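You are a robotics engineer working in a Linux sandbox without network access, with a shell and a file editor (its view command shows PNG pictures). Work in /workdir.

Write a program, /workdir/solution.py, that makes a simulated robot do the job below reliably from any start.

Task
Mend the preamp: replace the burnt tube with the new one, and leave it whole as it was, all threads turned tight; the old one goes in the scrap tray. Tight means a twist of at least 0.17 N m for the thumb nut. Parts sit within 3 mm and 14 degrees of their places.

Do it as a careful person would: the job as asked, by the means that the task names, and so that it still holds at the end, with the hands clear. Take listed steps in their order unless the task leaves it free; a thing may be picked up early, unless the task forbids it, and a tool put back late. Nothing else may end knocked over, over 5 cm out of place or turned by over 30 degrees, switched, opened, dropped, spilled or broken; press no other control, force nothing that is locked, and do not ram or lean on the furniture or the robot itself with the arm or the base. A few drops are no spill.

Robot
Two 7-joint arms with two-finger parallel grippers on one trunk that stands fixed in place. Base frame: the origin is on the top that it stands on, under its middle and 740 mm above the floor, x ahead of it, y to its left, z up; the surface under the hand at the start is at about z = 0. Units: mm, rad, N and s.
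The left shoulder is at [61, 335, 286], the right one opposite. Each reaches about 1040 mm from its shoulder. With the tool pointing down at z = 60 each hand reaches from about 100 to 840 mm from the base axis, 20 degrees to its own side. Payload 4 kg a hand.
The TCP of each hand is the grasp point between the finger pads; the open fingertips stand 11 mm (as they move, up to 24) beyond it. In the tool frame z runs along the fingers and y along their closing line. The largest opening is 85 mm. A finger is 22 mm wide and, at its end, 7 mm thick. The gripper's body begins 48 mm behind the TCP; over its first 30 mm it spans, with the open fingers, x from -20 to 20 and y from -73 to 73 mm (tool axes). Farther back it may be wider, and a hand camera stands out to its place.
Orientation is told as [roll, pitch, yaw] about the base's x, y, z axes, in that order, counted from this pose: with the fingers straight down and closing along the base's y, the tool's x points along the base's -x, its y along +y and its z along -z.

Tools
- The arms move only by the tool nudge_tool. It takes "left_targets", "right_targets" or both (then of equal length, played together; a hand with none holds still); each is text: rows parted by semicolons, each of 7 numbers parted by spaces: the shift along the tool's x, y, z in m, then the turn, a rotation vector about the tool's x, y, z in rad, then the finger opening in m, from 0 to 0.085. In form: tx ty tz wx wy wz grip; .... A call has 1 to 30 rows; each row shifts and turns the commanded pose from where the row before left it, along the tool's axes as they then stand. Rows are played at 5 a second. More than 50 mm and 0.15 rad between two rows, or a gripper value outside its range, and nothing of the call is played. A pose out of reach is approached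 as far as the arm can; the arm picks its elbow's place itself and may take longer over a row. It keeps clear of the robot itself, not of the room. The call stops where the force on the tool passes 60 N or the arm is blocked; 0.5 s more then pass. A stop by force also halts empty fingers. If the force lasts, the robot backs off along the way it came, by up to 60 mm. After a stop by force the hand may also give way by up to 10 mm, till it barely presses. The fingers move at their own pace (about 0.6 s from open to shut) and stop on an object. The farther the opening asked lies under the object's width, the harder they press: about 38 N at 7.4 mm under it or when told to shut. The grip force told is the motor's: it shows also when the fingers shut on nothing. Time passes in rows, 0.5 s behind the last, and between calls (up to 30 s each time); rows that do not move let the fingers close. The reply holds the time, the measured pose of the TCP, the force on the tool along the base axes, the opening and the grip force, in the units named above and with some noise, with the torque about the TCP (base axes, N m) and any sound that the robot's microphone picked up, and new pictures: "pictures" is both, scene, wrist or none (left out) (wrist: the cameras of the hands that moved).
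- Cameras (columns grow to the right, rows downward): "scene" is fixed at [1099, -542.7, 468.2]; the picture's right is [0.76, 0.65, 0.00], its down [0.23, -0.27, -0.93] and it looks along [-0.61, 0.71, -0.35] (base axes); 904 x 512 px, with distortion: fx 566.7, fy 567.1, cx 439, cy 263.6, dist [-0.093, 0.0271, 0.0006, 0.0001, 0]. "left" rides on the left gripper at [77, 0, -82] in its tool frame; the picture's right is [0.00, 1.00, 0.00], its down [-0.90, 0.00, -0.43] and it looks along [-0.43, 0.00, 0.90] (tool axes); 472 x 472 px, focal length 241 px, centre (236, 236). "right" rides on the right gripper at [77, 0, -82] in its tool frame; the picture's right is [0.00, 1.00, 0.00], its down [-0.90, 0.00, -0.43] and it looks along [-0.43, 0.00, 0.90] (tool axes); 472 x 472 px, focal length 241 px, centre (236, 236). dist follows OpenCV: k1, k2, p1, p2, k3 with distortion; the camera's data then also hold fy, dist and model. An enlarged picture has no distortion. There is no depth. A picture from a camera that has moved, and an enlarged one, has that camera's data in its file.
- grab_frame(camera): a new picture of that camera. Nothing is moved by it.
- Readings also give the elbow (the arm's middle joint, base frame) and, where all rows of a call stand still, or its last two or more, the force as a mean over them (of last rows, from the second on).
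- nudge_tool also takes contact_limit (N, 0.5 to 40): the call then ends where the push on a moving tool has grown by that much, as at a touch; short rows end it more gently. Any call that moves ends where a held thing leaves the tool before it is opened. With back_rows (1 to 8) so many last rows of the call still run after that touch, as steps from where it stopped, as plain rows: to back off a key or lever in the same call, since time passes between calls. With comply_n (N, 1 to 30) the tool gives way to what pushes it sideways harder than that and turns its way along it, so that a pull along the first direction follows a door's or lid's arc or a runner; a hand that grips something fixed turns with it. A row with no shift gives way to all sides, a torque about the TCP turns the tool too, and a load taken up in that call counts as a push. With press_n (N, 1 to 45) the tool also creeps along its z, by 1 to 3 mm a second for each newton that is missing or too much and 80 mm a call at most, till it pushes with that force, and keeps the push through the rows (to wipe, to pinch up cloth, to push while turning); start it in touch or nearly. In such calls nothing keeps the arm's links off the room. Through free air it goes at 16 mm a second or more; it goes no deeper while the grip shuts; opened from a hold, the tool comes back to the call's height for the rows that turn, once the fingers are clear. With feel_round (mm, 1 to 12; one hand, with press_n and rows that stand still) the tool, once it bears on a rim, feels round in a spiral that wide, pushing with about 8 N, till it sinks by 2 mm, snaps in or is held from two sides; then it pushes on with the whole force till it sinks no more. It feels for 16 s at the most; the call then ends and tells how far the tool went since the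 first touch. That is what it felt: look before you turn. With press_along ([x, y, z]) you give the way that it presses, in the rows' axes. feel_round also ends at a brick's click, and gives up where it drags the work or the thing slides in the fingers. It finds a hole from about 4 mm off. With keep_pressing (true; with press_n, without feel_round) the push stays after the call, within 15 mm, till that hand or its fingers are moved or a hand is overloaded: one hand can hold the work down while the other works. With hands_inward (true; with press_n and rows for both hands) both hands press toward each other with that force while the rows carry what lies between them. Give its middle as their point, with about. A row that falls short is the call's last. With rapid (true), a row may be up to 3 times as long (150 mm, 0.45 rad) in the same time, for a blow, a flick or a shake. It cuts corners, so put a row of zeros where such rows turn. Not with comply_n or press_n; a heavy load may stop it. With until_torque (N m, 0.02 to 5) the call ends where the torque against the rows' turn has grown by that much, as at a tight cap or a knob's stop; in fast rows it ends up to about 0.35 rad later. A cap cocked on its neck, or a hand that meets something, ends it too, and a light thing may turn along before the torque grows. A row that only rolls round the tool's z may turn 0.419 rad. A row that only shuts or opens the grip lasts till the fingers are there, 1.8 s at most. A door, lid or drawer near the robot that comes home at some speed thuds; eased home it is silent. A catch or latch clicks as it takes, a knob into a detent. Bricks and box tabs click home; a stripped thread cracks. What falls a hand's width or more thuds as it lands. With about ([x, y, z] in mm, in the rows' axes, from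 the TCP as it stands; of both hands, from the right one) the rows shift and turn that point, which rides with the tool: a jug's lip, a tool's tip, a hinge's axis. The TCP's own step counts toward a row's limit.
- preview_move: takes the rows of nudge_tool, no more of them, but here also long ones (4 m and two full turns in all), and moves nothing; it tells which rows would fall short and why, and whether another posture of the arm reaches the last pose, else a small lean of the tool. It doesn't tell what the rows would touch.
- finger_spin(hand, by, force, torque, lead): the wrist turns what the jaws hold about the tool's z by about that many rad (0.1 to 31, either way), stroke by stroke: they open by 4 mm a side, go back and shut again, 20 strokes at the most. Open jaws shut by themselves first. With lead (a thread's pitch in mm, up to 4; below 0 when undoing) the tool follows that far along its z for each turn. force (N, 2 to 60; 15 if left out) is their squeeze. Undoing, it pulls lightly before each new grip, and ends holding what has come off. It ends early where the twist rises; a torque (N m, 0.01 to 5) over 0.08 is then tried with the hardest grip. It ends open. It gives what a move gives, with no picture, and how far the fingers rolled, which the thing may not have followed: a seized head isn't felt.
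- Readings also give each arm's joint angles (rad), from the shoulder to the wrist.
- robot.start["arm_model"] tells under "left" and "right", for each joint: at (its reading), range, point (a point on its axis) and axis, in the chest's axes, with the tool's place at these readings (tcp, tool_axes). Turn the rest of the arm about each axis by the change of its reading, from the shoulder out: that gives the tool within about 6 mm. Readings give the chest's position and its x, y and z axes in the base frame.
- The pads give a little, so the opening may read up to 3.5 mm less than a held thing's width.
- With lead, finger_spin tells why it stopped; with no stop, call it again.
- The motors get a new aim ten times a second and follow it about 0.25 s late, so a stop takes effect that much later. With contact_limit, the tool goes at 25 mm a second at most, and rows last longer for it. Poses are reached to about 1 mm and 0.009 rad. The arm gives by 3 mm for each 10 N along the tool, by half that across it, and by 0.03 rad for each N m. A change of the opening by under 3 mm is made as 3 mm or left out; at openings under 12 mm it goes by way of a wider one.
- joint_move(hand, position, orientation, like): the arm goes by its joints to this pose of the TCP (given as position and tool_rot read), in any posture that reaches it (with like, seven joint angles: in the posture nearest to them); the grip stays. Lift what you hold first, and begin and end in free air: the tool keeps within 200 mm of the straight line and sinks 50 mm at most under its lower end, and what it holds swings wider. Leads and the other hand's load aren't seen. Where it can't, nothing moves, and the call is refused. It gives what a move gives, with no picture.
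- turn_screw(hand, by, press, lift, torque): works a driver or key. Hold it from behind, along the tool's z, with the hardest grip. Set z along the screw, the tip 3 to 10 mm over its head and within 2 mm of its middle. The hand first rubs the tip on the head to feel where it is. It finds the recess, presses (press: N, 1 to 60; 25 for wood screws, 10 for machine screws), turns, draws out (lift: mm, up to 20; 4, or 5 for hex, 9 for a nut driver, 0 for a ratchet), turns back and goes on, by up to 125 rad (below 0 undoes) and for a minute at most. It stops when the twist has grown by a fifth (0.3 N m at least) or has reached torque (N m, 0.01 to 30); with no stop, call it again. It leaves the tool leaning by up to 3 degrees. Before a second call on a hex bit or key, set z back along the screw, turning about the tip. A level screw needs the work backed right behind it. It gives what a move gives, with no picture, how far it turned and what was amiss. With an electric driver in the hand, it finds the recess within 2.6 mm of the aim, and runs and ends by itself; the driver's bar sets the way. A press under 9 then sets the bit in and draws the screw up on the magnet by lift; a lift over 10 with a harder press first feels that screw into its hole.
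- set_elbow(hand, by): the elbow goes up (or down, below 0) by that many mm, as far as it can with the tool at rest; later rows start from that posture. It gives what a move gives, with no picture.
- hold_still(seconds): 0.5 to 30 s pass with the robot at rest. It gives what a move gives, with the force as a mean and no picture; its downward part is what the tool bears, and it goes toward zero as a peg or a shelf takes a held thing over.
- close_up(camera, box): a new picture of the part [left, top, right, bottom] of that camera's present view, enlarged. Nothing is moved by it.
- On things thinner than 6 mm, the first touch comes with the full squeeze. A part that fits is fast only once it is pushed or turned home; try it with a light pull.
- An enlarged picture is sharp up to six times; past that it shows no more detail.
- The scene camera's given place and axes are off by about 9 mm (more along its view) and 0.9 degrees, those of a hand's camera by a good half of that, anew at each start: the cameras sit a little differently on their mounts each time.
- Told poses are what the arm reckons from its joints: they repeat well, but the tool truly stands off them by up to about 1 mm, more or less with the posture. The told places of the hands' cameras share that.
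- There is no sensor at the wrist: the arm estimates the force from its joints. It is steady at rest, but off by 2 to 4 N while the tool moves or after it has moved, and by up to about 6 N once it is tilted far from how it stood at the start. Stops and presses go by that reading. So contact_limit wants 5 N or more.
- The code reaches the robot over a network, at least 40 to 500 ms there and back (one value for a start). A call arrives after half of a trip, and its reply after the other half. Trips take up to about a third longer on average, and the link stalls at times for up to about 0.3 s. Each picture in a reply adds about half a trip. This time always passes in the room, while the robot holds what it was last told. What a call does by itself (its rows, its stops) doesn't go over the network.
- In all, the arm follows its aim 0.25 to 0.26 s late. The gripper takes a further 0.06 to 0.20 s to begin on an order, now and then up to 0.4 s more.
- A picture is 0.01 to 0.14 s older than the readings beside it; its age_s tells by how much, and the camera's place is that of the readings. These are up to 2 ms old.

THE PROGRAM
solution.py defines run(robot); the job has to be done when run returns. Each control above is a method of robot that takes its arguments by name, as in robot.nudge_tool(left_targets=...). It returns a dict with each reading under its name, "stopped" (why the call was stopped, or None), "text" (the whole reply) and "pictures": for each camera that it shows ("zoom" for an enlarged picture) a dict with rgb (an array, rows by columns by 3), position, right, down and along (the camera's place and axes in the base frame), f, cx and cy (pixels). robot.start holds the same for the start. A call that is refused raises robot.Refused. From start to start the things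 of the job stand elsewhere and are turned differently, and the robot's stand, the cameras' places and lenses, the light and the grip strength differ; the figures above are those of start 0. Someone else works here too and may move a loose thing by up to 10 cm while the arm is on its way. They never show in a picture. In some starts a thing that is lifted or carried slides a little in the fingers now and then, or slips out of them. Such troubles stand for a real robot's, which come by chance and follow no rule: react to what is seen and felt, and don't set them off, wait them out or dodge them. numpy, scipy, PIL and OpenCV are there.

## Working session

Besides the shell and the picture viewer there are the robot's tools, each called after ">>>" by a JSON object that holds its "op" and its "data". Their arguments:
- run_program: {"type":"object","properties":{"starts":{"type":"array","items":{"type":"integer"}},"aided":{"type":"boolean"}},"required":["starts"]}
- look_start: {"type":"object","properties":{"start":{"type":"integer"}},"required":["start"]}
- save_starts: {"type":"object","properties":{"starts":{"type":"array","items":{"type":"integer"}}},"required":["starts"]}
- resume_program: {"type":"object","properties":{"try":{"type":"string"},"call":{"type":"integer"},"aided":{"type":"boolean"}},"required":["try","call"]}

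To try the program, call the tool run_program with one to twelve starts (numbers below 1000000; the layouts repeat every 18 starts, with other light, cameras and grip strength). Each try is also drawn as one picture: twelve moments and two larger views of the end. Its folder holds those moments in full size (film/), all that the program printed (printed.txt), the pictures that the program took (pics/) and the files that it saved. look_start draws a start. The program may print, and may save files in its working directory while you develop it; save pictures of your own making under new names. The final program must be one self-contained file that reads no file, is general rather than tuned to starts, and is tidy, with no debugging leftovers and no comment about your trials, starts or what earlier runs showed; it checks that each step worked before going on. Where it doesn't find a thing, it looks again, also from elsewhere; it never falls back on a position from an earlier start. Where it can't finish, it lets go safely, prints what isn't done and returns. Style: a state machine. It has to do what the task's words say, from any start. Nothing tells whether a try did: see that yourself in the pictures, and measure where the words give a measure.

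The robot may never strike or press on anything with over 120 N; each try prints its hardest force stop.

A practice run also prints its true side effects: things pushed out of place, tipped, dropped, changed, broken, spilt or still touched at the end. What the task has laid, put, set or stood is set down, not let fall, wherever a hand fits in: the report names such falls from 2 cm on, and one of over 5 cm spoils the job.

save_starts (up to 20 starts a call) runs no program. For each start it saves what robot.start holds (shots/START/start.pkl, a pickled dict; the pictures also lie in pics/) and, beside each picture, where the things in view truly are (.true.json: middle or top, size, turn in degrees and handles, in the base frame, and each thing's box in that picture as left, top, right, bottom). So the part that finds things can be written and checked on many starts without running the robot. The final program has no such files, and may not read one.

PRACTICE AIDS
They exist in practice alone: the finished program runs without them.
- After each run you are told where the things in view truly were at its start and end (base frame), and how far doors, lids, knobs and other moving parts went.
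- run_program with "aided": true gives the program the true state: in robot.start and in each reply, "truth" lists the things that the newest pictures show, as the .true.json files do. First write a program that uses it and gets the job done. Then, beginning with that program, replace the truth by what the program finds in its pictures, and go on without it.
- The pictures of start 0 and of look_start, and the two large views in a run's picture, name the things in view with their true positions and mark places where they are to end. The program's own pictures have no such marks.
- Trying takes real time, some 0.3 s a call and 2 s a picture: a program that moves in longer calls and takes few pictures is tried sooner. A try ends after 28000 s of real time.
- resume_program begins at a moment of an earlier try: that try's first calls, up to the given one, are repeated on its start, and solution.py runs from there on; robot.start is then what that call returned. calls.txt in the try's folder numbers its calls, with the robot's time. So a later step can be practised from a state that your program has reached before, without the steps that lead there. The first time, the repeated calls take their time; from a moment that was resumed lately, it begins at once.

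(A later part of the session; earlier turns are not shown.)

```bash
        return spot.lifted(floor + self.height)


'''+t[b:]
t=t.replace('''    size, width = 120.0, 50.0
''','''    size, width, grain = 120.0, 50.0, 6.0
    play = (3, 0.3, 3, 0.005, 0.04, 0.01)
''')
t=t.replace('''    size, width = 24.0, 24.6
    turns = [0.0]
''','''    size, width, height = 24.0, 24.6, NUT_HEIGHT
    floors, grain, turns, survey_height = [BOARD_TOP, DECK], 3.0, [0.0], 190.0
    spread, play, reaches = (2, 2, 0, 0, 0, 0), (2, 0.3, 1, 0, 0.05, 0), (2.5, 1.5, 1, 0.6, 0.4)
''')
a=t.index('        return [(np.vstack([circle(10.0'); b=t.index('\n\nclass Stud')
t=t[:a]+'''        return [(np.vstack([circle(10.0, z + NUT_HEIGHT, 14), circle(6.5, z + NUT_HEIGHT, 8)]), "brass white"),
                (circle(17.0, z + NUT_HEIGHT, 16), "not brass white")]
'''+t[b:]
t=t.replace('''    size, width = 55.0, 28.0
    turns = np.radians(np.arange(0, 360, 10.0))
''','''    size, width = 55.0, 28.0
    floors, turns = [BOARD_TOP, DECK], np.radians(np.arange(0, 360, 10.0))
    least_score, least_share = 0.22, 0.42
    spread, play = (3, 4, 4, 0.2, 0.1, 0), (3, 0.3, 3, 0.01, 0.1, 0.01)
    glass = "grey black"
''')
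a=t.index('        """As it lies'); b=t.index('\n\nclass Block')
t=t[:a]+'''        return [(patch((-27, -11), (-12, 11), z + 14, 5.0), "black"),
                (patch((-5, -7), (34, 7), z + 14, 5.0), self.glass),
                (border((-44, -20), (46, 20), z + 14, 6.0), "not grey black")]

    def resting(self, spot, floor):
        return lying(*spot(0, 0, floor + BASE_RADIUS), spot.yaw)

    def keyed(self, view, frame):
        """The frame turned to the white stripe on the base, if the picture shows that."""
        angles = np.arange(0, 2 * math.pi, 2 * math.pi / 180)
        rings = np.array([frame.out(circle(BASE_RADIUS + 0.4, z, len(angles))) for z in (6, 9, 12, 15)])
        pale = np.median(view.colours(rings).min(axis=-1), axis=0)
        pale = (np.roll(pale, 1) + pale + np.roll(pale, -1)) / 3
        ridge = pale - np.maximum(np.roll(pale, 6), np.roll(pale, -6))
        facing = np.cos(angles - bearing(frame.into(view.eye))) > 0.5
        best = int(np.argmax(ridge * (facing & view.shows(rings).all(axis=0))))
        if ridge[best] < 45 or not facing[best]:
            return None
        steps = np.arange(-5, 6)
        weights = np.clip(pale[(best + steps) % len(angles)] - (pale[best] - ridge[best] / 2), 0, None)
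        return frame.moved((0, 0, 0), (0, 0, angles[1] * (best + steps @ weights / weights.sum())))

    @staticmethod
    def side_grasp(slant, camera, along):
        """The tool in the tube's frame, coming from its x side at a slant to the axis.

        The camera stands toward the dome (1) or the pins (-1). The fingertips end short of the far
        side, so the tube can be laid down; the pads bear on the glass this far along.
        """
        sine, cosine = math.sin(slant), math.cos(slant)
        offset = 23.5 * sine + 11 * abs(cosine) - 12.5
        return Frame((offset, 0, along + offset * cosine / sine),
                     axes(camera * vec(-cosine, 0, sine), vec(-sine, 0, -cosine)))


class BurntTube(Tube):
    glass = "grey black brown cream"
    least_share = 0.35
'''+t[b:]
t=t.replace('''    size = 40.0
''','''    size, least_score = 40.0, 0.55
''')
t=t.replace('''        return [(border((-22, -22), (22, 22), z, 5.0), "wood cream white"),
                (circle(5.0, z, 6), "brown black grey"), (border((-30, -30), (30, 30), z, 6.0), "brown")]
''','''        return [(border((-22, -22), (22, 22), BLOCK_TOP, 5.0), "wood cream white brass"),
                (circle(5.0, BLOCK_TOP, 6), "brown black grey"),
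                (border((-30, -30), (30, 30), BLOCK_TOP, 6.0), "brown")]

    def resting(self, spot, floor):
        return spot.lifted(BLOCK_TOP)
''')
t=t.replace('''    size = 85.0
''','''    size, height, grain, least_score = 85.0, 4.0, 6.0, 0.5
''').replace("z + 14, 10.0), \"red\"","z + 18, 10.0), \"red\"").replace("z + 14, 10.0), \"not red\"","z + 18, 10.0), \"not red\"")
t=t.replace("TUBE_HEIGHT = GLASS_HEIGHT + GLASS_RADIUS\n","TUBE_HEIGHT = GLASS_HEIGHT + GLASS_RADIUS\nBOARD_COLOUR = vec(154, 106, 87)\n")
open('things.py','w').write(t)
g=open('geometry.py').read().replace("import functools","import collections\nimport functools")
open('geometry.py','w').write(g)
E
cat > hooks.py <<'E'


# ======== dev hooks
import pickle, os, time, traceback, json
np.set_printoptions(precision=1, suppress=True, linewidth=170)
_log = open('log.txt', 'w')
_n = [0, 0]
def _say(*a):
    print(*a, file=_log); _log.flush()
def _draw(view, edges, reach):
    im = view.image.astype(np.uint8)[:, :, ::-1].copy()
    px, n, miss, step, seen, band = edge_offsets(view, edges, reach)
    for q, m, s, ok in zip(px, miss, step, seen):
        if ok: cv2.circle(im, (int(q[0] * 16), int(q[1] * 16)), 18, (0, 255, 0) if s > 8 and abs(m) < 0.5 * band else (255, 0, 255), -1, cv2.LINE_AA, 4)
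    return im
_fit = fit
def fit(views, outline, guess, spread, reaches, **k):
    v, s = _fit(views, outline, guess, spread, reaches, **k)
    import sys
    f = sys._getframe(1); who = f.f_code.co_name
    if who == 'locate': who = f.f_back.f_code.co_name + ':' + f.f_locals['thing'].name.replace(' ', '_')
    _n[1] += 1
    im = _draw(views[-1], outline(v, views[-1]), reaches[-1])
    cv2.putText(im, '%.2f' % s, (4, 465), 0, 0.6, (0, 255, 255), 2)
    cv2.imwrite('f%03d_%s.jpg' % (_n[1], who.replace(':', '-')), im)
    _say('   fit%03d v%03d %s %.2f' % (_n[1], getattr(views[-1], 'n', -1), who, s), np.array2string(v * np.where(np.array(spread) < 0.25, 57.3, 1), precision=2))
    return v, s
_view = Arm.view
_look = Arm.look
def look(self, *a):
    v = _look(self, *a); _n[0] += 1; v.n = _n[0]
    r = self.rig.readings
    pickle.dump(dict(rgb=v.image.astype(np.uint8), f=v.f, cx=v.centre[0] + .5, cy=v.centre[1] + .5, p=v.tool.p, R=v.tool.R, opening=self.opening, mount=self.mount, gain=self.gain, truth=r.get('truth'),
                     things={t.name: (t.frame.p, t.frame.R, t.status) for t in _job[0].things if t.frame}, hold=(self.hold.p, self.hold.R) if self.load else None), open('v%03d.pkl' % v.n, 'wb'))
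    return v
Arm.look = look
_call = Rig.call
_calls = [0]
def call(self, name, **k):
    r = _call(self, name, **k); _calls[0] += 1
    if r.get('stopped') or r.get('heard'):
        h = 'left' if 'left_targets' in k or k.get('hand') == 'left' else 'right'
        _say('   c%d' % _calls[0], h, np.array(r.get(h + '_position', 0)), np.array(r.get(h + '_force', 0)), r.get(h + '_opening'), 'HEARD %s' % r.get('heard') if r.get('heard') else '', (r.get('stopped') or '').replace('the force on the tool changed by as much as was asked', 'touch')[:110].split(';')[0])
    return r
Rig.call = call
_job = [None]
_next = Job.next_state
def next_state(self):
    _job[0] = self
    s = _next(self)
    _say('c%d t%.0f' % (_calls[0], self.rig.readings['time_s']), s and s[0].__name__, *([getattr(a, 'name', None) or getattr(a, 'side', a) for a in s[1:]] if s else []))
    try:
        rig = self.rig; robot, rig.robot = rig.robot, None
        import copyreg
        state = _freeze(self)
        pickle.dump(state, open('s%04d.pkl' % _calls[0], 'wb'))
    finally:
        rig.robot = robot
    return s
Job.next_state = next_state
def _freeze(job):
    def fz(o):
        if isinstance(o, Frame): return ('F', o.p, o.R)
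        if isinstance(o, Thing): return ('T', job.things.index(o))
        if isinstance(o, Arm): return ('A', job.arms.index(o))
        return ('V', o)
    plain = lambda o, skip: {k: fz(v) for k, v in vars(o).items() if k not in skip}
    return dict(job=plain(job, ('rig', 'arms', 'things', 'nuts')), things=[plain(t, ()) for t in job.things], arms=[plain(a, ('rig',)) for a in job.arms], calls=_calls[0])
def _thaw(job, s):
    def th(t): return Frame(t[1], t[2]) if t[0] == 'F' else job.things[t[1]] if t[0] == 'T' else job.arms[t[1]] if t[0] == 'A' else t[1]
    for o, d in [(job, s['job'])] + list(zip(job.things, s['things'])) + list(zip(job.arms, s['arms'])):
        for k, v in d.items(): setattr(o, k, th(v))
    _calls[0] = s['calls']
_init = Trouble.__init__
def _tinit(self, *a):
    _init(self, *a); _say('   !! c%d' % _calls[0], *a)
Trouble.__init__ = _tinit
def run(robot):
    job = Job.__new__(Job)
    if RESUME:
        s = pickle.load(open(RESUME, 'rb'))
        robot.start['pictures'] = {h: s['arms'][i]['lens'][1] for i, h in enumerate(('right', 'left'))}
    job.__init__(robot)
    if RESUME: _thaw(job, s)
    _job[0] = job
    try:
        (experiment(job) if 'experiment' in globals() else job.run())
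    except Exception:
        _say(traceback.format_exc()); print(traceback.format_exc()[-600:])
    _say('end c%d t%.0f' % (_calls[0], job.rig.readings['time_s']), [(t.name, t.status) for t in job.things[3:]])
E
cat > build.sh <<'E'
#!/bin/bash
# build.sh final | build.sh dev [resume.pkl] [experiment.py]
cd /workdir/dev
cat geometry.py vision.py things.py arm.py bench.py job.py > ../solution.py
if [ "$1" != final ]; then echo "RESUME = '$2'" >> ../solution.py; cat hooks.py $3 >> ../solution.py; fi
python3 -m py_compile ../solution.py && rm -rf ../__pycache__
E
chmod +x build.sh; python3 - <<'E'
j=open('/workdir/dev/job.py').read()
j=j.replace('''    def next_state(self):''','''    def __init__(self, robot):
        super().__init__(robot)
        self.finished = self.keyed = False
        self.target = self.burnt_side = None

    def next_state(self):''').replace("self.finished, self.keyed, setbacks = False, False, collections.Counter()","setbacks = collections.Counter()")
open('/workdir/dev/job.py','w').write(j)
E
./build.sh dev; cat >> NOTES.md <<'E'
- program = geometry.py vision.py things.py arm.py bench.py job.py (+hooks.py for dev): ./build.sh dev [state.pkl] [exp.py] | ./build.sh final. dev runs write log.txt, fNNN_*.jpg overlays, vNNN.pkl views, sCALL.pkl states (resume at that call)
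E
```

```text
(no output)
```

>>> {"op": "run_program", "data": {"starts": [0]}}

```text
start 0: the program ran to its end; ended at 18 s after 4 calls; force stops 0; side effects: none; picture: runs/019_start0/film.png
truly, at the start (base frame, mm): tube cage middle [555.0, 10.0, 106.0], turned 90.0 degrees; tube middle [555.0, -15.0, 96.0], turned 90.0 degrees; tube middle [584.0, -240.0, 24.0], turned -90.0 degrees; thumb nut middle [555.0, -84.0, 73.0], turned 90.0 degrees; thumb nut middle [555.0, 104.0, 73.0], turned 90.0 degrees; burnt tube middle [555.0, 35.0, 96.0], turned 90.0 degrees; scrap tray top [560.0, 225.0, 13.0], turned 90.0 degrees; tube preamp middle [527.0, 10.0, 61.0], turned 90.0 degrees; preamp leaflet middle [250.0, 20.0, 133.0], turned 90.0 degrees; brown work board middle [560.0, 20.0, 13.0], turned 90.0 degrees
truly, at the end (base frame, mm): tube cage middle [555.0, 10.0, 106.0], turned 90.0 degrees; tube middle [555.0, -15.0, 96.0], turned 90.0 degrees; tube middle [584.0, -240.0, 24.0], turned -90.0 degrees; thumb nut middle [555.0, -84.0, 73.0], turned 90.0 degrees; thumb nut middle [555.0, 104.0, 73.0], turned 90.0 degrees; burnt tube middle [555.0, 35.0, 96.0], turned 90.0 degrees; scrap tray top [560.0, 225.0, 13.0], turned 90.0 degrees; tube preamp middle [527.0, 10.0, 61.0], turned 90.0 degrees; brown work board middle [560.0, 20.0, 13.0], turned 90.0 degrees; scrap tray middle [560.0, 225.0, 20.0], turned 90.0 degrees; preamp leaflet middle [250.0, 20.0, 133.0], turned 90.0 degrees
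survey: the left hand did not get to its pose: it fell short
Traceback (most recent call last):
  File "solution.py", line 1660, in run
    (experiment(job) if 'experiment' in globals() else job.run())
                                                       ~~~~~~~^^
  File "solution.py", line 1136, in run
    state(*arguments)
    ~~~~~^^^^^^^^^^^^
  File "solution.py", line 1196, in fetch_new_tube
    near = tube.middle(tube.frame) if tube.frame else self.block.frame.p
                                                      ^^^^^^^^^^^^^^^^^^
AttributeError: 'NoneType' object has no attribute 'p'
```

```bash
cd /workdir/dev; wc -l geometry.py vision.py things.py arm.py bench.py job.py hooks.py; cat build.sh; cat geometry.py; cat hooks.py
```

```text
  150 geometry.py
  261 vision.py
  226 things.py
  207 arm.py
  229 bench.py
  499 job.py
   90 hooks.py
 1662 total
#!/bin/bash
# build.sh final | build.sh dev [resume.pkl] [experiment.py]
cd /workdir/dev
cat geometry.py vision.py things.py arm.py bench.py job.py > ../solution.py
if [ "$1" != final ]; then echo "RESUME = '$2'" >> ../solution.py; cat hooks.py $3 >> ../solution.py; fi
python3 -m py_compile ../solution.py && rm -rf ../__pycache__
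import collections
import functools
import itertools
import math

import cv2
import numpy as np
from scipy.ndimage import map_coordinates
from scipy.spatial.transform import Rotation

UP = np.array([0.0, 0.0, 1.0])
DOWN = np.diag([-1.0, 1.0, -1.0])


def vec(*values):
    return np.array(values, float)


def unit(v):
    return np.asarray(v, float) / np.linalg.norm(v)


def turn(rotvec):
    return Rotation.from_rotvec(rotvec).as_matrix()


def rotvec(matrix):
    return Rotation.from_matrix(matrix).as_rotvec()


def yawed(angle):
    return turn([0.0, 0.0, angle])


def heading(angle):
    return vec(math.cos(angle), math.sin(angle), 0.0)


def bearing(v):
    return math.atan2(v[1], v[0])


def wrap(angle):
    return (angle + math.pi) % (2 * math.pi) - math.pi


def at_height(p, z):
    return vec(p[0], p[1], z)


def axes(x, z):
    """The frame with this z axis whose x axis is nearest to x."""
    z = unit(z)
    x = unit(x - np.dot(x, z) * z)
    return np.column_stack([x, np.cross(z, x), z])


def hand_down(camera_bearing):
    """The tool pointing down, with its camera standing out toward this bearing."""
    return axes(heading(camera_bearing), -UP)


class Frame:
    """A place and three axes."""

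    def __init__(self, p, R):
        self.p, self.R = np.array(p, float), R

    def __call__(self, *point):
        return self.p + self.R @ vec(*point)

    def out(self, points):
        return self.p + np.asarray(points, float) @ self.R.T

    def into(self, points):
        return (np.asarray(points, float) - self.p) @ self.R

    def __matmul__(self, other):
        return Frame(self.out(other.p), self.R @ other.R)

    def inverse(self):
        return Frame(-self.p @ self.R, self.R.T)

    def lifted(self, height):
        return Frame(self.p + height * UP, self.R)

    def moved(self, shift, spin=(0.0, 0.0, 0.0)):
        return Frame(self(*shift), self.R @ turn(spin))

    @property
    def yaw(self):
        return bearing(self.R[:, 0])


def level(x, y, z, yaw):
    return Frame(vec(x, y, z), yawed(yaw))


ORIGIN = level(0, 0, 0, 0)


class Box:
    def __init__(self, frame, low, high):
        self.frame, self.low, self.high = frame, vec(*low), vec(*high)

    def distance(self, points):
        """Signed distance of points from the box."""
        local = self.frame.into(points)
        gap = np.maximum(self.low - local, local - self.high)
        return np.linalg.norm(np.maximum(gap, 0), axis=-1) + np.minimum(gap.max(axis=-1), 0)

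    def points(self, pitch):
        """A lattice of points over the box."""
        spans = [np.linspace(a, b, 2 + int((b - a) / pitch)) for a, b in zip(self.low, self.high)]
        return self.frame.out(np.stack(np.meshgrid(*spans), axis=-1).reshape(-1, 3))

    def hides(self, eye, points, margin=0.0):
        """Which points lie behind the box as seen from the eye."""
        start = self.frame.into(eye)
        ray = self.frame.into(points) - start + 1e-9
        a, b = (self.low - margin - start) / ray, (self.high + margin - start) / ray
        enter, leave = np.minimum(a, b).max(axis=-1), np.maximum(a, b).min(axis=-1)
        return (enter < leave) & (enter < 1) & (leave > 0)


def finger_length(opening):
    """How far the fingertips stand beyond the TCP."""
    return float(np.interp(opening, [0, 25, 50, 70, 85], [24.0, 23.5, 20.5, 16.0, 11.0]))


def gripper_boxes(tool, opening):
    half, tip = opening / 2, finger_length(opening)
    boxes = [Box(tool, (-38, -45, -300), (38, 45, -75))]
    for near, far, width, back, front in ((half, half + 7.5, 11, tip - 38, tip),
                                          (half, half + 13, 8, tip - 38, tip - 9),
                                          (half, half + 22, 14, tip - 55, tip - 30),
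                                          (0, 52 + half / 2, 20, -80, tip - 54)):
        boxes += [Box(tool, (-width, near, back), (width, far, front)),
                  Box(tool, (-width, -far, back), (width, -near, front))]
    return boxes


@functools.lru_cache(maxsize=None)
def hand_points(opening):
    """Points all over the gripper, its camera and its fittings, in the tool's frame."""
    body, *fingers = gripper_boxes(ORIGIN, opening)
    fittings = [Box(ORIGIN, (62, -18, -112), (98, 18, -72)), Box(ORIGIN, (-58, -22, -128), (-38, 22, -78)),
                Box(ORIGIN, (38, -35, -180), (85, 35, -145))]
    return np.vstack([box.points(45.0) for box in [body] + fittings] + [box.points(14.0) for box in fingers[:4]]
                     + [box.points(25.0) for box in fingers[4:]])


# ======== dev hooks
import pickle, os, time, traceback, json
np.set_printoptions(precision=1, suppress=True, linewidth=170)
_log = open('log.txt', 'w')
_n = [0, 0]
def _say(*a):
    print(*a, file=_log); _log.flush()
def _draw(view, edges, reach):
    im = view.image.astype(np.uint8)[:, :, ::-1].copy()
    px, n, miss, step, seen, band = edge_offsets(view, edges, reach)
    for q, m, s, ok in zip(px, miss, step, seen):
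        if ok: cv2.circle(im, (int(q[0] * 16), int(q[1] * 16)), 18, (0, 255, 0) if s > 8 and abs(m) < 0.5 * band else (255, 0, 255), -1, cv2.LINE_AA, 4)
    return im
_fit = fit
def fit(views, outline, guess, spread, reaches, **k):
    v, s = _fit(views, outline, guess, spread, reaches, **k)
    import sys
    f = sys._getframe(1); who = f.f_code.co_name
    if who == 'locate': who = f.f_back.f_code.co_name + ':' + f.f_locals['thing'].name.replace(' ', '_')
    _n[1] += 1
    im = _draw(views[-1], outline(v, views[-1]), reaches[-1])
    cv2.putText(im, '%.2f' % s, (4, 465), 0, 0.6, (0, 255, 255), 2)
    cv2.imwrite('f%03d_%s.jpg' % (_n[1], who.replace(':', '-')), im)
    _say('   fit%03d v%03d %s %.2f' % (_n[1], getattr(views[-1], 'n', -1), who, s), np.array2string(v * np.where(np.array(spread) < 0.25, 57.3, 1), precision=2))
    return v, s
_view = Arm.view
_look = Arm.look
def look(self, *a):
    v = _look(self, *a); _n[0] += 1; v.n = _n[0]
    r = self.rig.readings
    pickle.dump(dict(rgb=v.image.astype(np.uint8), f=v.f, cx=v.centre[0] + .5, cy=v.centre[1] + .5, p=v.tool.p, R=v.tool.R, opening=self.opening, mount=self.mount, gain=self.gain, truth=r.get('truth'),
                     things={t.name: (t.frame.p, t.frame.R, t.status) for t in _job[0].things if t.frame}, hold=(self.hold.p, self.hold.R) if self.load else None), open('v%03d.pkl' % v.n, 'wb'))
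    return v
Arm.look = look
_call = Rig.call
_calls = [0]
def call(self, name, **k):
    r = _call(self, name, **k); _calls[0] += 1
    if r.get('stopped') or r.get('heard'):
        h = 'left' if 'left_targets' in k or k.get('hand') == 'left' else 'right'
        _say('   c%d' % _calls[0], h, np.array(r.get(h + '_position', 0)), np.array(r.get(h + '_force', 0)), r.get(h + '_opening'), 'HEARD %s' % r.get('heard') if r.get('heard') else '', (r.get('stopped') or '').replace('the force on the tool changed by as much as was asked', 'touch')[:110].split(';')[0])
    return r
Rig.call = call
_job = [None]
_next = Job.next_state
def next_state(self):
    _job[0] = self
    s = _next(self)
    _say('c%d t%.0f' % (_calls[0], self.rig.readings['time_s']), s and s[0].__name__, *([getattr(a, 'name', None) or getattr(a, 'side', a) for a in s[1:]] if s else []))
    try:
        rig = self.rig; robot, rig.robot = rig.robot, None
        import copyreg
        state = _freeze(self)
        pickle.dump(state, open('s%04d.pkl' % _calls[0], 'wb'))
    finally:
        rig.robot = robot
    return s
Job.next_state = next_state
def _freeze(job):
    def fz(o):
        if isinstance(o, Frame): return ('F', o.p, o.R)
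        if isinstance(o, Thing): return ('T', job.things.index(o))
        if isinstance(o, Arm): return ('A', job.arms.index(o))
        return ('V', o)
    plain = lambda o, skip: {k: fz(v) for k, v in vars(o).items() if k not in skip}
    return dict(job=plain(job, ('rig', 'arms', 'things', 'nuts')), things=[plain(t, ()) for t in job.things], arms=[plain(a, ('rig',)) for a in job.arms], calls=_calls[0])
def _thaw(job, s):
    def th(t): return Frame(t[1], t[2]) if t[0] == 'F' else job.things[t[1]] if t[0] == 'T' else job.arms[t[1]] if t[0] == 'A' else t[1]
    for o, d in [(job, s['job'])] + list(zip(job.things, s['things'])) + list(zip(job.arms, s['arms'])):
        for k, v in d.items(): setattr(o, k, th(v))
    _calls[0] = s['calls']
_init = Trouble.__init__
def _tinit(self, *a):
    _init(self, *a); _say('   !! c%d' % _calls[0], *a)
Trouble.__init__ = _tinit
def run(robot):
    job = Job.__new__(Job)
    if RESUME:
        s = pickle.load(open(RESUME, 'rb'))
        robot.start['pictures'] = {h: s['arms'][i]['lens'][1] for i, h in enumerate(('right', 'left'))}
    job.__init__(robot)
    if RESUME: _thaw(job, s)
    _job[0] = job
    try:
        (experiment(job) if 'experiment' in globals() else job.run())
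    except Exception:
        _say(traceback.format_exc()); print(traceback.format_exc()[-600:])
    _say('end c%d t%.0f' % (_calls[0], job.rig.readings['time_s']), [(t.name, t.status) for t in job.things[3:]])
```

```bash
cd /workdir/dev; cat arm.py; cat ../runs/019_start0/log.txt; cat ../runs/019_start0/calls.txt | cut -c1-400
```

```text
# ---------------------------------------------------------------- the arms

class Trouble(Exception):
    """A step did not work out; the state machine picks up from where things now are."""


class Rig:
    """The robot, its newest readings and what it has heard."""

    def __init__(self, robot):
        self.robot, self.readings, self.sounds = robot, dict(robot.start), []
        self.arms = [Arm(self, "right", -1.0), Arm(self, "left", 1.0)]

    def call(self, name, **arguments):
        reply = getattr(self.robot, name)(**arguments)
        self.readings.update(reply)
        if reply.get("heard"):
            self.sounds.append(str(reply["heard"]))
        return reply

    def heard(self, sound):
        """Whether this sound came since it was last asked for."""
        others = [text for text in self.sounds if sound not in text]
        came, self.sounds = len(others) < len(self.sounds), others
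        return came


class Arm:
    UPPER, FORE, HAND = 421.0, 314.5, 310.0

    def __init__(self, rig, side, sign):
        self.rig, self.side, self.sign = rig, side, sign
        self.shoulder = vec(61.0, 335.0 * sign, 286.0)
        self.home = Frame((370.0, 440.0 * sign, 340.0), hand_down(0.0))
        self.lens = rig.readings["pictures"][side]
        self.mount, self.gain = np.zeros(6), np.ones(3)
        self.aim, self.grip = self.tool, min(85.0, self.opening)
        self.load = self.hold = None

    def read(self, name):
        return self.rig.readings[self.side + "_" + name]

    @property
    def tool(self):
        return Frame(self.read("position"), Rotation.from_euler("xyz", self.read("tool_rot")).as_matrix() @ DOWN)

    @property
    def opening(self):
        return self.read("opening")

    def carrying(self, place):
        """The tool's pose that has the load at this place."""
        return place @ self.hold.inverse()

    # Reach

    def posture(self, pose):
        """Stretch, wrist bend, wrist roll and forearm direction at this pose, with the elbow up."""
        span = pose(0, 0, -self.HAND) - self.shoulder
        stretch = np.linalg.norm(span)
        cosine = (self.FORE ** 2 + stretch ** 2 - self.UPPER ** 2) / (2 * self.FORE * stretch)
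        fore = turn(unit(np.cross(UP, span)) * math.acos(np.clip(cosine, -1, 1))) @ unit(span)
        hinge = np.cross(fore, pose.R[:, 2])
        roll = self.sign * math.atan2(-hinge @ pose.R[:, 0], -hinge @ pose.R[:, 1])
        return stretch, math.acos(np.clip(fore @ pose.R[:, 2], -1, 1)), roll, fore

    def ease(self, *poses, stop=2.95):
        """How far the hardest of these poses lies within reach, roughly in mm."""
        return min(min(722 - stretch, stretch - 280, 200 * (1.97 - bend), 200 * (bend - 0.25), 200 * (stop - abs(roll)))
                   for stretch, bend, roll, _ in map(self.posture, poses))

    def raised(self, pose, height):
        """The pose lifted toward this height as far as the arm reaches."""
        for z in np.arange(height, pose.p[2], -10.0):
            if self.ease(pose.lifted(z - pose.p[2]), stop=4) > 0:
                return pose.lifted(z - pose.p[2])
        return pose

    def vantage(self, point, distance, roll=0.0):
        """A pose that points at a place from above, leaning no more than the reach asks."""
        away = bearing(point - self.shoulder)
        for lean in np.arange(0, 1.0, 0.15):
            R = turn(lean * np.cross(heading(away), UP)) @ hand_down(away + roll)
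            pose = Frame(point - distance * R[:, 2], R)
            if self.ease(pose) > 10:
                break
        return pose

    def room(self, pose, opening, boxes, extra=None):
        """The least gap between these boxes and the hand, the forearm and extra points of the tool."""
        points = hand_points(round(opening))
        if extra is not None:
            points = np.vstack([points, extra])
        slack = 0.04 * np.linalg.norm(points - vec(0, 0, 20), axis=1)
        forearm = pose(0, 0, -self.HAND) - np.outer([0, 80, 160, 240], self.posture(pose)[3])
        points, slack = np.vstack([pose.out(points), forearm]), np.append(slack, [70] * 4)
        return min((box.distance(points) - slack).min() for box in boxes)

    # Rows

    def path(self, start, goal, step=35.0, arc=0.14):
        """Poses along a straight line, rolling the way round that spares the wrist's stop."""
        relative = start.R.T @ goal.R
        swing = np.cross(UP, relative[:, 2])
        swing *= math.acos(np.clip(relative[2, 2], -1, 1)) / max(np.linalg.norm(swing), 1e-9)
        twist = rotvec(turn(-swing) @ relative)[2]

        def between(share):
            return Frame(start.p + share * (goal.p - start.p), start.R @ turn(share * swing) @ yawed(share * twist))

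        roll = self.read("joint angles")[6]
        for share in np.linspace(0, 1, 9):
            roll += wrap(self.posture(between(share))[2] - roll)
        if abs(roll) > math.pi + 0.1:
            twist -= self.sign * math.copysign(2 * math.pi, roll)
        count = math.ceil(max(np.linalg.norm(goal.p - start.p) / step,
                              math.hypot(np.linalg.norm(swing), twist) / arc, 1))
        return [between(k / count) for k in range(1, count + 1)]

    def row(self, pose):
        """One row toward a pose, rounded as the robot rounds it; the aim follows."""
        shift, spin = np.round(self.aim.into(pose.p), 1), np.round(rotvec(self.aim.R.T @ pose.R), 3)
        self.aim = self.aim.moved(shift, spin)
        return "%.4f %.4f %.4f %.3f %.3f %.3f %.4f" % (*(shift / 1000), *spin, self.grip / 1000)

    def line(self, goal, step=35.0, arc=0.14):
        return [self.row(pose) for pose in self.path(self.aim, goal, step, arc)]

    def rest(self, count=1, grip=None):
        self.grip = self.grip if grip is None else grip
        return [self.row(self.aim) for _ in range(count)]

    def play(self, rows, **options):
        """Plays rows and tells why they were stopped, if they were."""
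        stopped = None
        while rows and not stopped:
            targets = {self.side + "_targets": "; ".join(rows[:30])}
            stopped, rows = self.rig.call("nudge_tool", **targets, **options)["stopped"], rows[30:]
        if stopped:
            self.aim = self.tool
        if self.load and abs(self.opening - self.load.width) > 4.5:
            lost, self.load = self.load, None
            lost.frame, lost.status = self.tool @ self.hold, "lost"
            raise Trouble(f"the {lost.name} has left the fingers")
        return stopped

    # Moves

    def move(self, *poses, step=35.0):
        """Goes through free air and comes to rest."""
        rows = [row for pose in poses for row in self.line(pose, step)]
        stopped = self.play(rows + self.rest(1))
        off = self.tool.inverse() @ poses[-1]
        if stopped or np.linalg.norm(off.p) > 4 or np.linalg.norm(rotvec(off.R)) > 0.04:
            self.aim = self.tool
            raise Trouble(f"the {self.side} hand did not get to its pose: {stopped or 'it fell short'}")

    def settle(self, pose):
        """Goes to a pose near by and trims off what the joints' friction leaves."""
        self.move(pose, step=10.0)
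        for _ in range(4):
            off = pose.p - self.tool.p
            if np.hypot(*off[:2]) < 0.3:
                break
            self.play(self.line(Frame(self.aim.p + at_height(off, 0), self.aim.R)) + self.rest(1))

    def feel(self, height, limit=7.0, step=1.5):
        """Goes straight up or down by this much, and tells whether something was in the way."""
        return bool(self.play(self.line(self.aim.lifted(height), step), contact_limit=limit))

        self.play(self.rest(1, opening) + self.rest(1))

    def seize(self, thing):
        """Shuts the fingers on a thing where it was last seen."""
        before = self.grip
        self.set_grip(max(thing.width - 12, 0))
        if abs(self.opening - thing.width) > 3.5:
            self.set_grip(before)
            raise Trouble(f"the fingers did not shut on the {thing.name}")
        hold = self.tool.inverse() @ thing.frame
        hold.p[1] -= thing.middle(hold)[1]
        self.load, self.hold = thing, hold
        thing.frame, thing.status = None, "held"

    def release(self, opening, status):
        thing, self.load = self.load, None
        thing.frame, thing.status = self.tool @ self.hold, status
        self.set_grip(opening)

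    # Pictures

    def view(self, picture):
        return View(picture, self.tool, self.opening, self.mount, self.gain)

    def look(self, point=None, radius=None):
        """A picture from this hand: all of it, or the part within a radius of a place."""
        if point is None:
            return self.view(self.rig.call("grab_frame", camera=self.side)["pictures"][self.side])
        whole = self.view(self.lens)
        size = min(whole.image.shape[:2])
        half = int(np.clip(radius * whole.scale(point), size / 12 + 1, size / 2))
        left, top = np.clip(whole.project(point) - half, 0, size - 2 * half).astype(int).tolist()
        box = [left, top, left + 2 * half, top + 2 * half]
        return self.view(self.rig.call("close_up", camera=self.side, box=box)["pictures"]["zoom"])
c0 t0 survey
   !! c4 the left hand did not get to its pose: it fell short
c4 t18 fetch_new_tube
Traceback (most recent call last):
  File "solution.py", line 1660, in run
    (experiment(job) if 'experiment' in globals() else job.run())
                                                       ~~~~~~~^^
  File "solution.py", line 1136, in run
    state(*arguments)
    ~~~~~^^^^^^^^^^^^
  File "solution.py", line 1196, in fetch_new_tube
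    near = tube.middle(tube.frame) if tube.frame else self.block.frame.p
                                                      ^^^^^^^^^^^^^^^^^^
AttributeError: 'NoneType' object has no attribute 'p'

end c4 t18 [('cage', 'fitted'), ('new tube', 'loose'), ('good tube', 'plugged'), ('burnt tube', 'plugged'), ('right thumb nut', 'tight'), ('left thumb nut', 'tight')]
1 6.0 s nudge_tool
2 12.6 s nudge_tool
3 17.2 s nudge_tool
4 18.0 s nudge_tool
```

```bash
cd /workdir/dev; cat bench.py
```

```text
# ---------------------------------------------------------------- looking, planning and carrying

class Bench:
    """What is known of the things on the bench, and the means to find and move them."""

    def __init__(self, robot):
        self.rig = Rig(robot)
        self.arms = self.rig.arms
        self.preamp, self.block, self.tray = Preamp("preamp"), Block("tube holder"), Tray("scrap tray")
        self.cage = Cage("cage", "fitted")
        self.nuts = [Nut("right thumb nut", "tight", -1), Nut("left thumb nut", "tight", 1)]
        self.new, self.good = Tube("new tube", "loose"), Tube("good tube", "plugged")
        self.old = BurntTube("burnt tube", "plugged")
        self.things = [self.preamp, self.block, self.tray, self.cage, self.new, self.good, self.old] + self.nuts
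        self.station = None

    # Obstacles

    def boxes(self, *ignored):
        return [box for thing in self.things if thing.frame and thing.status != "lost" and thing not in ignored
                for box in thing.boxes(thing.frame)]

    def furniture(self, sunk=0.0):
        """The table, the work board and the leaflet that leans behind it."""
        table = Box(ORIGIN, (-2000, -2000, -100), (2000, 2000, -sunk))
        if self.station is None:
            return [table, Box(ORIGIN, (-2000, -2000, 0), (2000, 2000, 270))]
        return [table, Box(self.station, (-165, -260, -50), (175, 280, BOARD_TOP - sunk)),
                Box(self.station.moved((-205, 10, 0), (0, -0.5, 0)), (-60, -215, -30), (0, 215, 305))]

    def obstacles(self, *ignored):
        return self.furniture(2.5) + self.boxes(*ignored)

    def floor(self, point):
        """The height of what a small thing would lie on at this place."""
        boxes = self.furniture()[:2] + [thing.boxes(thing.frame)[0] for thing in (self.preamp, self.tray) if thing.frame]
        tops = [box.frame(0, 0, box.high[2])[2] for box in boxes]
        return max(top for box, top in zip(boxes, tops) if box.distance(at_height(point, top - 1)) < 0)

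    # Moving about

    def margin(self, arm, pose, opening, boxes, extra=None, lift=40.0):
        """How comfortable a working pose is; below zero it cannot be taken."""
        ease = arm.ease(pose, pose.lifted(lift))
        if ease < 0:
            return ease - 50
        room = arm.room(pose, opening, boxes, extra)
        return 4 * min(room, 4.5) + (0.3 * min(ease, 50) if room > 0 else 0)

    def travel(self, arm, goal, grip=None):
        """Takes a hand up, across and down to a pose, as low as is safe, with the other hand at home."""
        for other in self.arms:
            if other is not arm and np.linalg.norm(other.aim.p - other.home.p) > 10:
                self.fly(other, other.home)
        self.fly(arm, goal, grip)

    def fly(self, arm, goal, grip=None):
        grip = arm.grip if grip is None else grip
        opening = arm.opening if arm.load else grip
        extra = arm.load.points(arm.hold) if arm.load else None
        boxes, routes = self.obstacles(), []
        for height in np.arange(min(arm.aim.p[2], goal.p[2]), 440, 12.0):
            up, over = arm.raised(arm.aim, height), arm.raised(goal, height)
            poses = [up] + arm.path(up, over, 20.0)
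            room = min(arm.room(pose, opening, boxes, extra) for pose in poses)
            routes.append((min(room, arm.ease(*poses, stop=4) + 15), -height, up, over))
            if routes[-1][0] > 6:
                break
        margin, _, up, over = max(routes, key=lambda route: route[:2])
        if margin < 0:
            raise Trouble(f"there is no free way for the {arm.side} hand")
        if grip != arm.grip:
            arm.move(up)
            arm.grip = grip
        arm.move(up, over, goal)

    def nearest_arm(self, point):
        """The arm at work if it reaches a place well, else the one that reaches it better."""
        def merit(arm):
            above = Frame(point + 130 * UP, hand_down(bearing(point - arm.shoulder)))
            return arm.ease(above) + 60 * (np.linalg.norm(arm.aim.p - arm.home.p) > 10)
        return max(self.arms, key=merit)

    def hover(self, arm, point, distance, roll=0.0, aside=0.0):
        """Brings the open hand's camera over a place."""
        boxes = self.obstacles()
        for extra in np.arange(0, 300, 15.0):
            pose = arm.vantage(point, distance + extra, roll).moved((aside, 0, 0))
            if arm.room(pose, 85, boxes) > 10:
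                break
        self.travel(arm, pose, 85.0)

    # Looking

    def locate(self, thing, views, guess, spread, reaches, about=None):
        """Fits a thing's outline near a guess; spread allows shifts and turns along the axes of about."""
        about = about or guess
        local, spread, others = about.inverse() @ guess, np.array(spread, float), self.boxes(thing)
        free = np.eye(6)[spread > 0]

        def place(values):
            return about.moved(*(values @ free).reshape(2, 3)) @ local

        values, share = fit(views, lambda values, view: thing.edges(view, place(values)).behind(view, others),
                            np.zeros(len(free)), spread[spread > 0], reaches)
        return place(values), share

    def candidates(self, thing, view, near, radius, count=3):
        """Places near a point where a picture shows something like the thing at rest, best first."""
        found, boxes = [], self.boxes(thing) + self.furniture()[2:]
        for floor in thing.floors:
            pitch = max(thing.grain * min(radius / 100, 1.0), thing.grain / 3)
            for frame, score in search([view], thing.pattern(floor), near, radius, pitch, thing.turns, boxes, count):
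                if score > thing.least_score and (len(thing.floors) == 1 or abs(self.floor(frame.p) - floor) < 20):
                    found.append((score, thing.resting(frame, self.floor(frame.p))))
        return [frame for _, frame in sorted(found, key=lambda entry: -entry[0])]

    def recognise(self, thing, view, near, radius=25.0):
        """Fixes a thing's place if this close picture shows it near a point."""
        for guess in self.candidates(thing, view, near, radius, 1):
            frame, share = self.locate(thing, [view], guess, thing.spread, thing.reaches)
            if share > thing.least_share:
                thing.frame = frame
                return True
        return False

    def find(self, thing, near):
        """Looks for a thing round a place and then all over the bench; gives the arm's close picture."""
        thing.frame = None
        spots = [(0, -200), (0, 200), (90, 0), (0, -420), (0, 420), (-130, -120), (-130, 120)]
        spots = sorted((self.station(u, v, 20) for u, v in spots), key=lambda spot: np.linalg.norm(spot - near))
        for index, spot in enumerate([near] + spots):
            arm = self.nearest_arm(spot)
            self.hover(arm, at_height(spot, 20), thing.survey_height, roll=0.5 * (index % 3 - 1) * (index > 0))
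            for guess in self.candidates(thing, arm.look(), spot, 240)[:2]:
                middle = thing.middle(guess)
                arm = self.nearest_arm(middle)
                self.hover(arm, middle, 1.8 * thing.size)
                view = arm.look(middle, thing.size + 15)
                if self.recognise(thing, view, middle):
                    return arm, view
        raise Trouble(f"the {thing.name} is nowhere to be seen")

    def see_preamp(self, view, reaches=(8, 5, 3, 1.5, 1, 0.7)):
        """Follows the preamp, which creeps under the work, with all that is mounted on it."""
        before = self.preamp.frame
        frame, share = self.locate(self.preamp, [view], before, (3, 3, 0, 0, 0, 0.02), reaches)
        if share < 0.45:
            self.preamp.status = "lost"
            raise Trouble("the preamp is not where it was")
        self.shift_preamp(frame)

    def shift_preamp(self, frame):
        shift = frame @ self.preamp.frame.inverse()
        for thing in self.things[3:]:
            if thing.frame and self.floor(thing.frame.p) == DECK:
                thing.frame = shift @ thing.frame
        self.preamp.frame = frame

    def see_load(self, arm, view):
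        """Measures how the held thing sits in the fingers, as it may have slid."""
        thing = arm.load
        frame, share = self.locate(thing, [view], view.tool @ arm.hold, thing.play, thing.reaches, view.tool)
        if share > thing.least_share:
            arm.hold = view.tool.inverse() @ frame
        return share > thing.least_share

    def see_nut_on_stud(self, arm, nut, height, doubt):
        """Measures a nut together with the chassis and the cage under it; gives its top's height."""
        start = self.preamp.frame.moved((0, nut.side * STUD_SPAN, 0))
        view = arm.look(start(0, nut.side * 8, 72), 52)

        def places(values):
            stud = start.moved((*values[:2], 0), (0, 0, values[2]))
            preamp = stud.moved((0, -nut.side * STUD_SPAN, 0))
            return preamp, preamp.moved((*values[3:5], DECK)), stud.lifted(values[5])

        def outline(values, view):
            preamp, cage, top = places(values)
            return Edges.joined(self.preamp.edges(view, preamp).behind(view, self.cage.boxes(cage) + nut.boxes(top)),
                                self.cage.edges(view, cage).behind(view, nut.boxes(top)), nut.edges(view, top))

        values, _ = fit([view], outline, [0, 0, 0, 0, 0, height], [3, 3, 0.015, 0.5, 0.5, doubt],
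                        (6, 4, 2.5, 1.5, 1, 0.6, 0.4))
        preamp, cage, top = places(values)
        if self.locate(nut, [view], top, (0.2, 0.2, 0, 0, 0, 0), (0.5,))[1] < nut.least_share:
            raise Trouble(f"the {nut.name} is not seen on its stud")
        self.shift_preamp(preamp)
        self.cage.frame, nut.frame = cage, top
        return values[5]

    # Carrying

    def descend(self, arm, pose, slack=3.0):
        """Lowers the open hand round a thing, feeling its way."""
        arm.settle(pose.lifted(arm.aim.p[2] - pose.p[2]))
        arm.feel(pose.p[2] - arm.aim.p[2], limit=9.0, step=4.0)
        if arm.tool.p[2] > pose.p[2] + slack:
            arm.move(pose.lifted(45))
            raise Trouble("something is in the way of the fingers")

    def lower(self, arm, place, slack=3.0):
        """Sets the load down at a place until it bears; tells whether it got all the way."""
        pose = arm.carrying(place)
        arm.settle(pose.lifted(arm.aim.p[2] - pose.p[2]))
        arm.feel(pose.p[2] - 5 - arm.aim.p[2])
        return arm.tool.p[2] < pose.p[2] + slack

    def rise(self, arm, height):
        arm.move(arm.raised(arm.aim, arm.aim.p[2] + height), step=12.0)

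    def plan_tube(self, tube, slants, sources, targets):
        """The best arm, side grasp, first frame and last frame to take a tube from one place to another."""
        boxes, plans = self.obstacles(tube), []
        for arm, slant, camera, along in itertools.product(self.arms, slants, (1, -1), (40, 46, 34, 52)):
            grasp = tube.side_grasp(slant, camera, along)
            ends = []
            for frames in (sources, targets):
                margins = [self.margin(arm, frame @ grasp, TUBE_GAP, boxes) for frame in frames]
                ends.append((max(margins), frames[int(np.argmax(margins))]))
                if ends[-1][0] < 0:
                    break
            margins = [margin for margin, _ in ends]
            merit = min(margins) + 0.1 * sum(margins) - 0.1 * abs(along - 41) - 0.5 * slants.index(slant)
            plans.append((merit - 100 * (min(margins) < 0), arm, grasp, ends[0][1], ends[-1][1]))
        merit, *plan = max(plans, key=lambda entry: entry[0])
        return plan if merit > -50 else None
```

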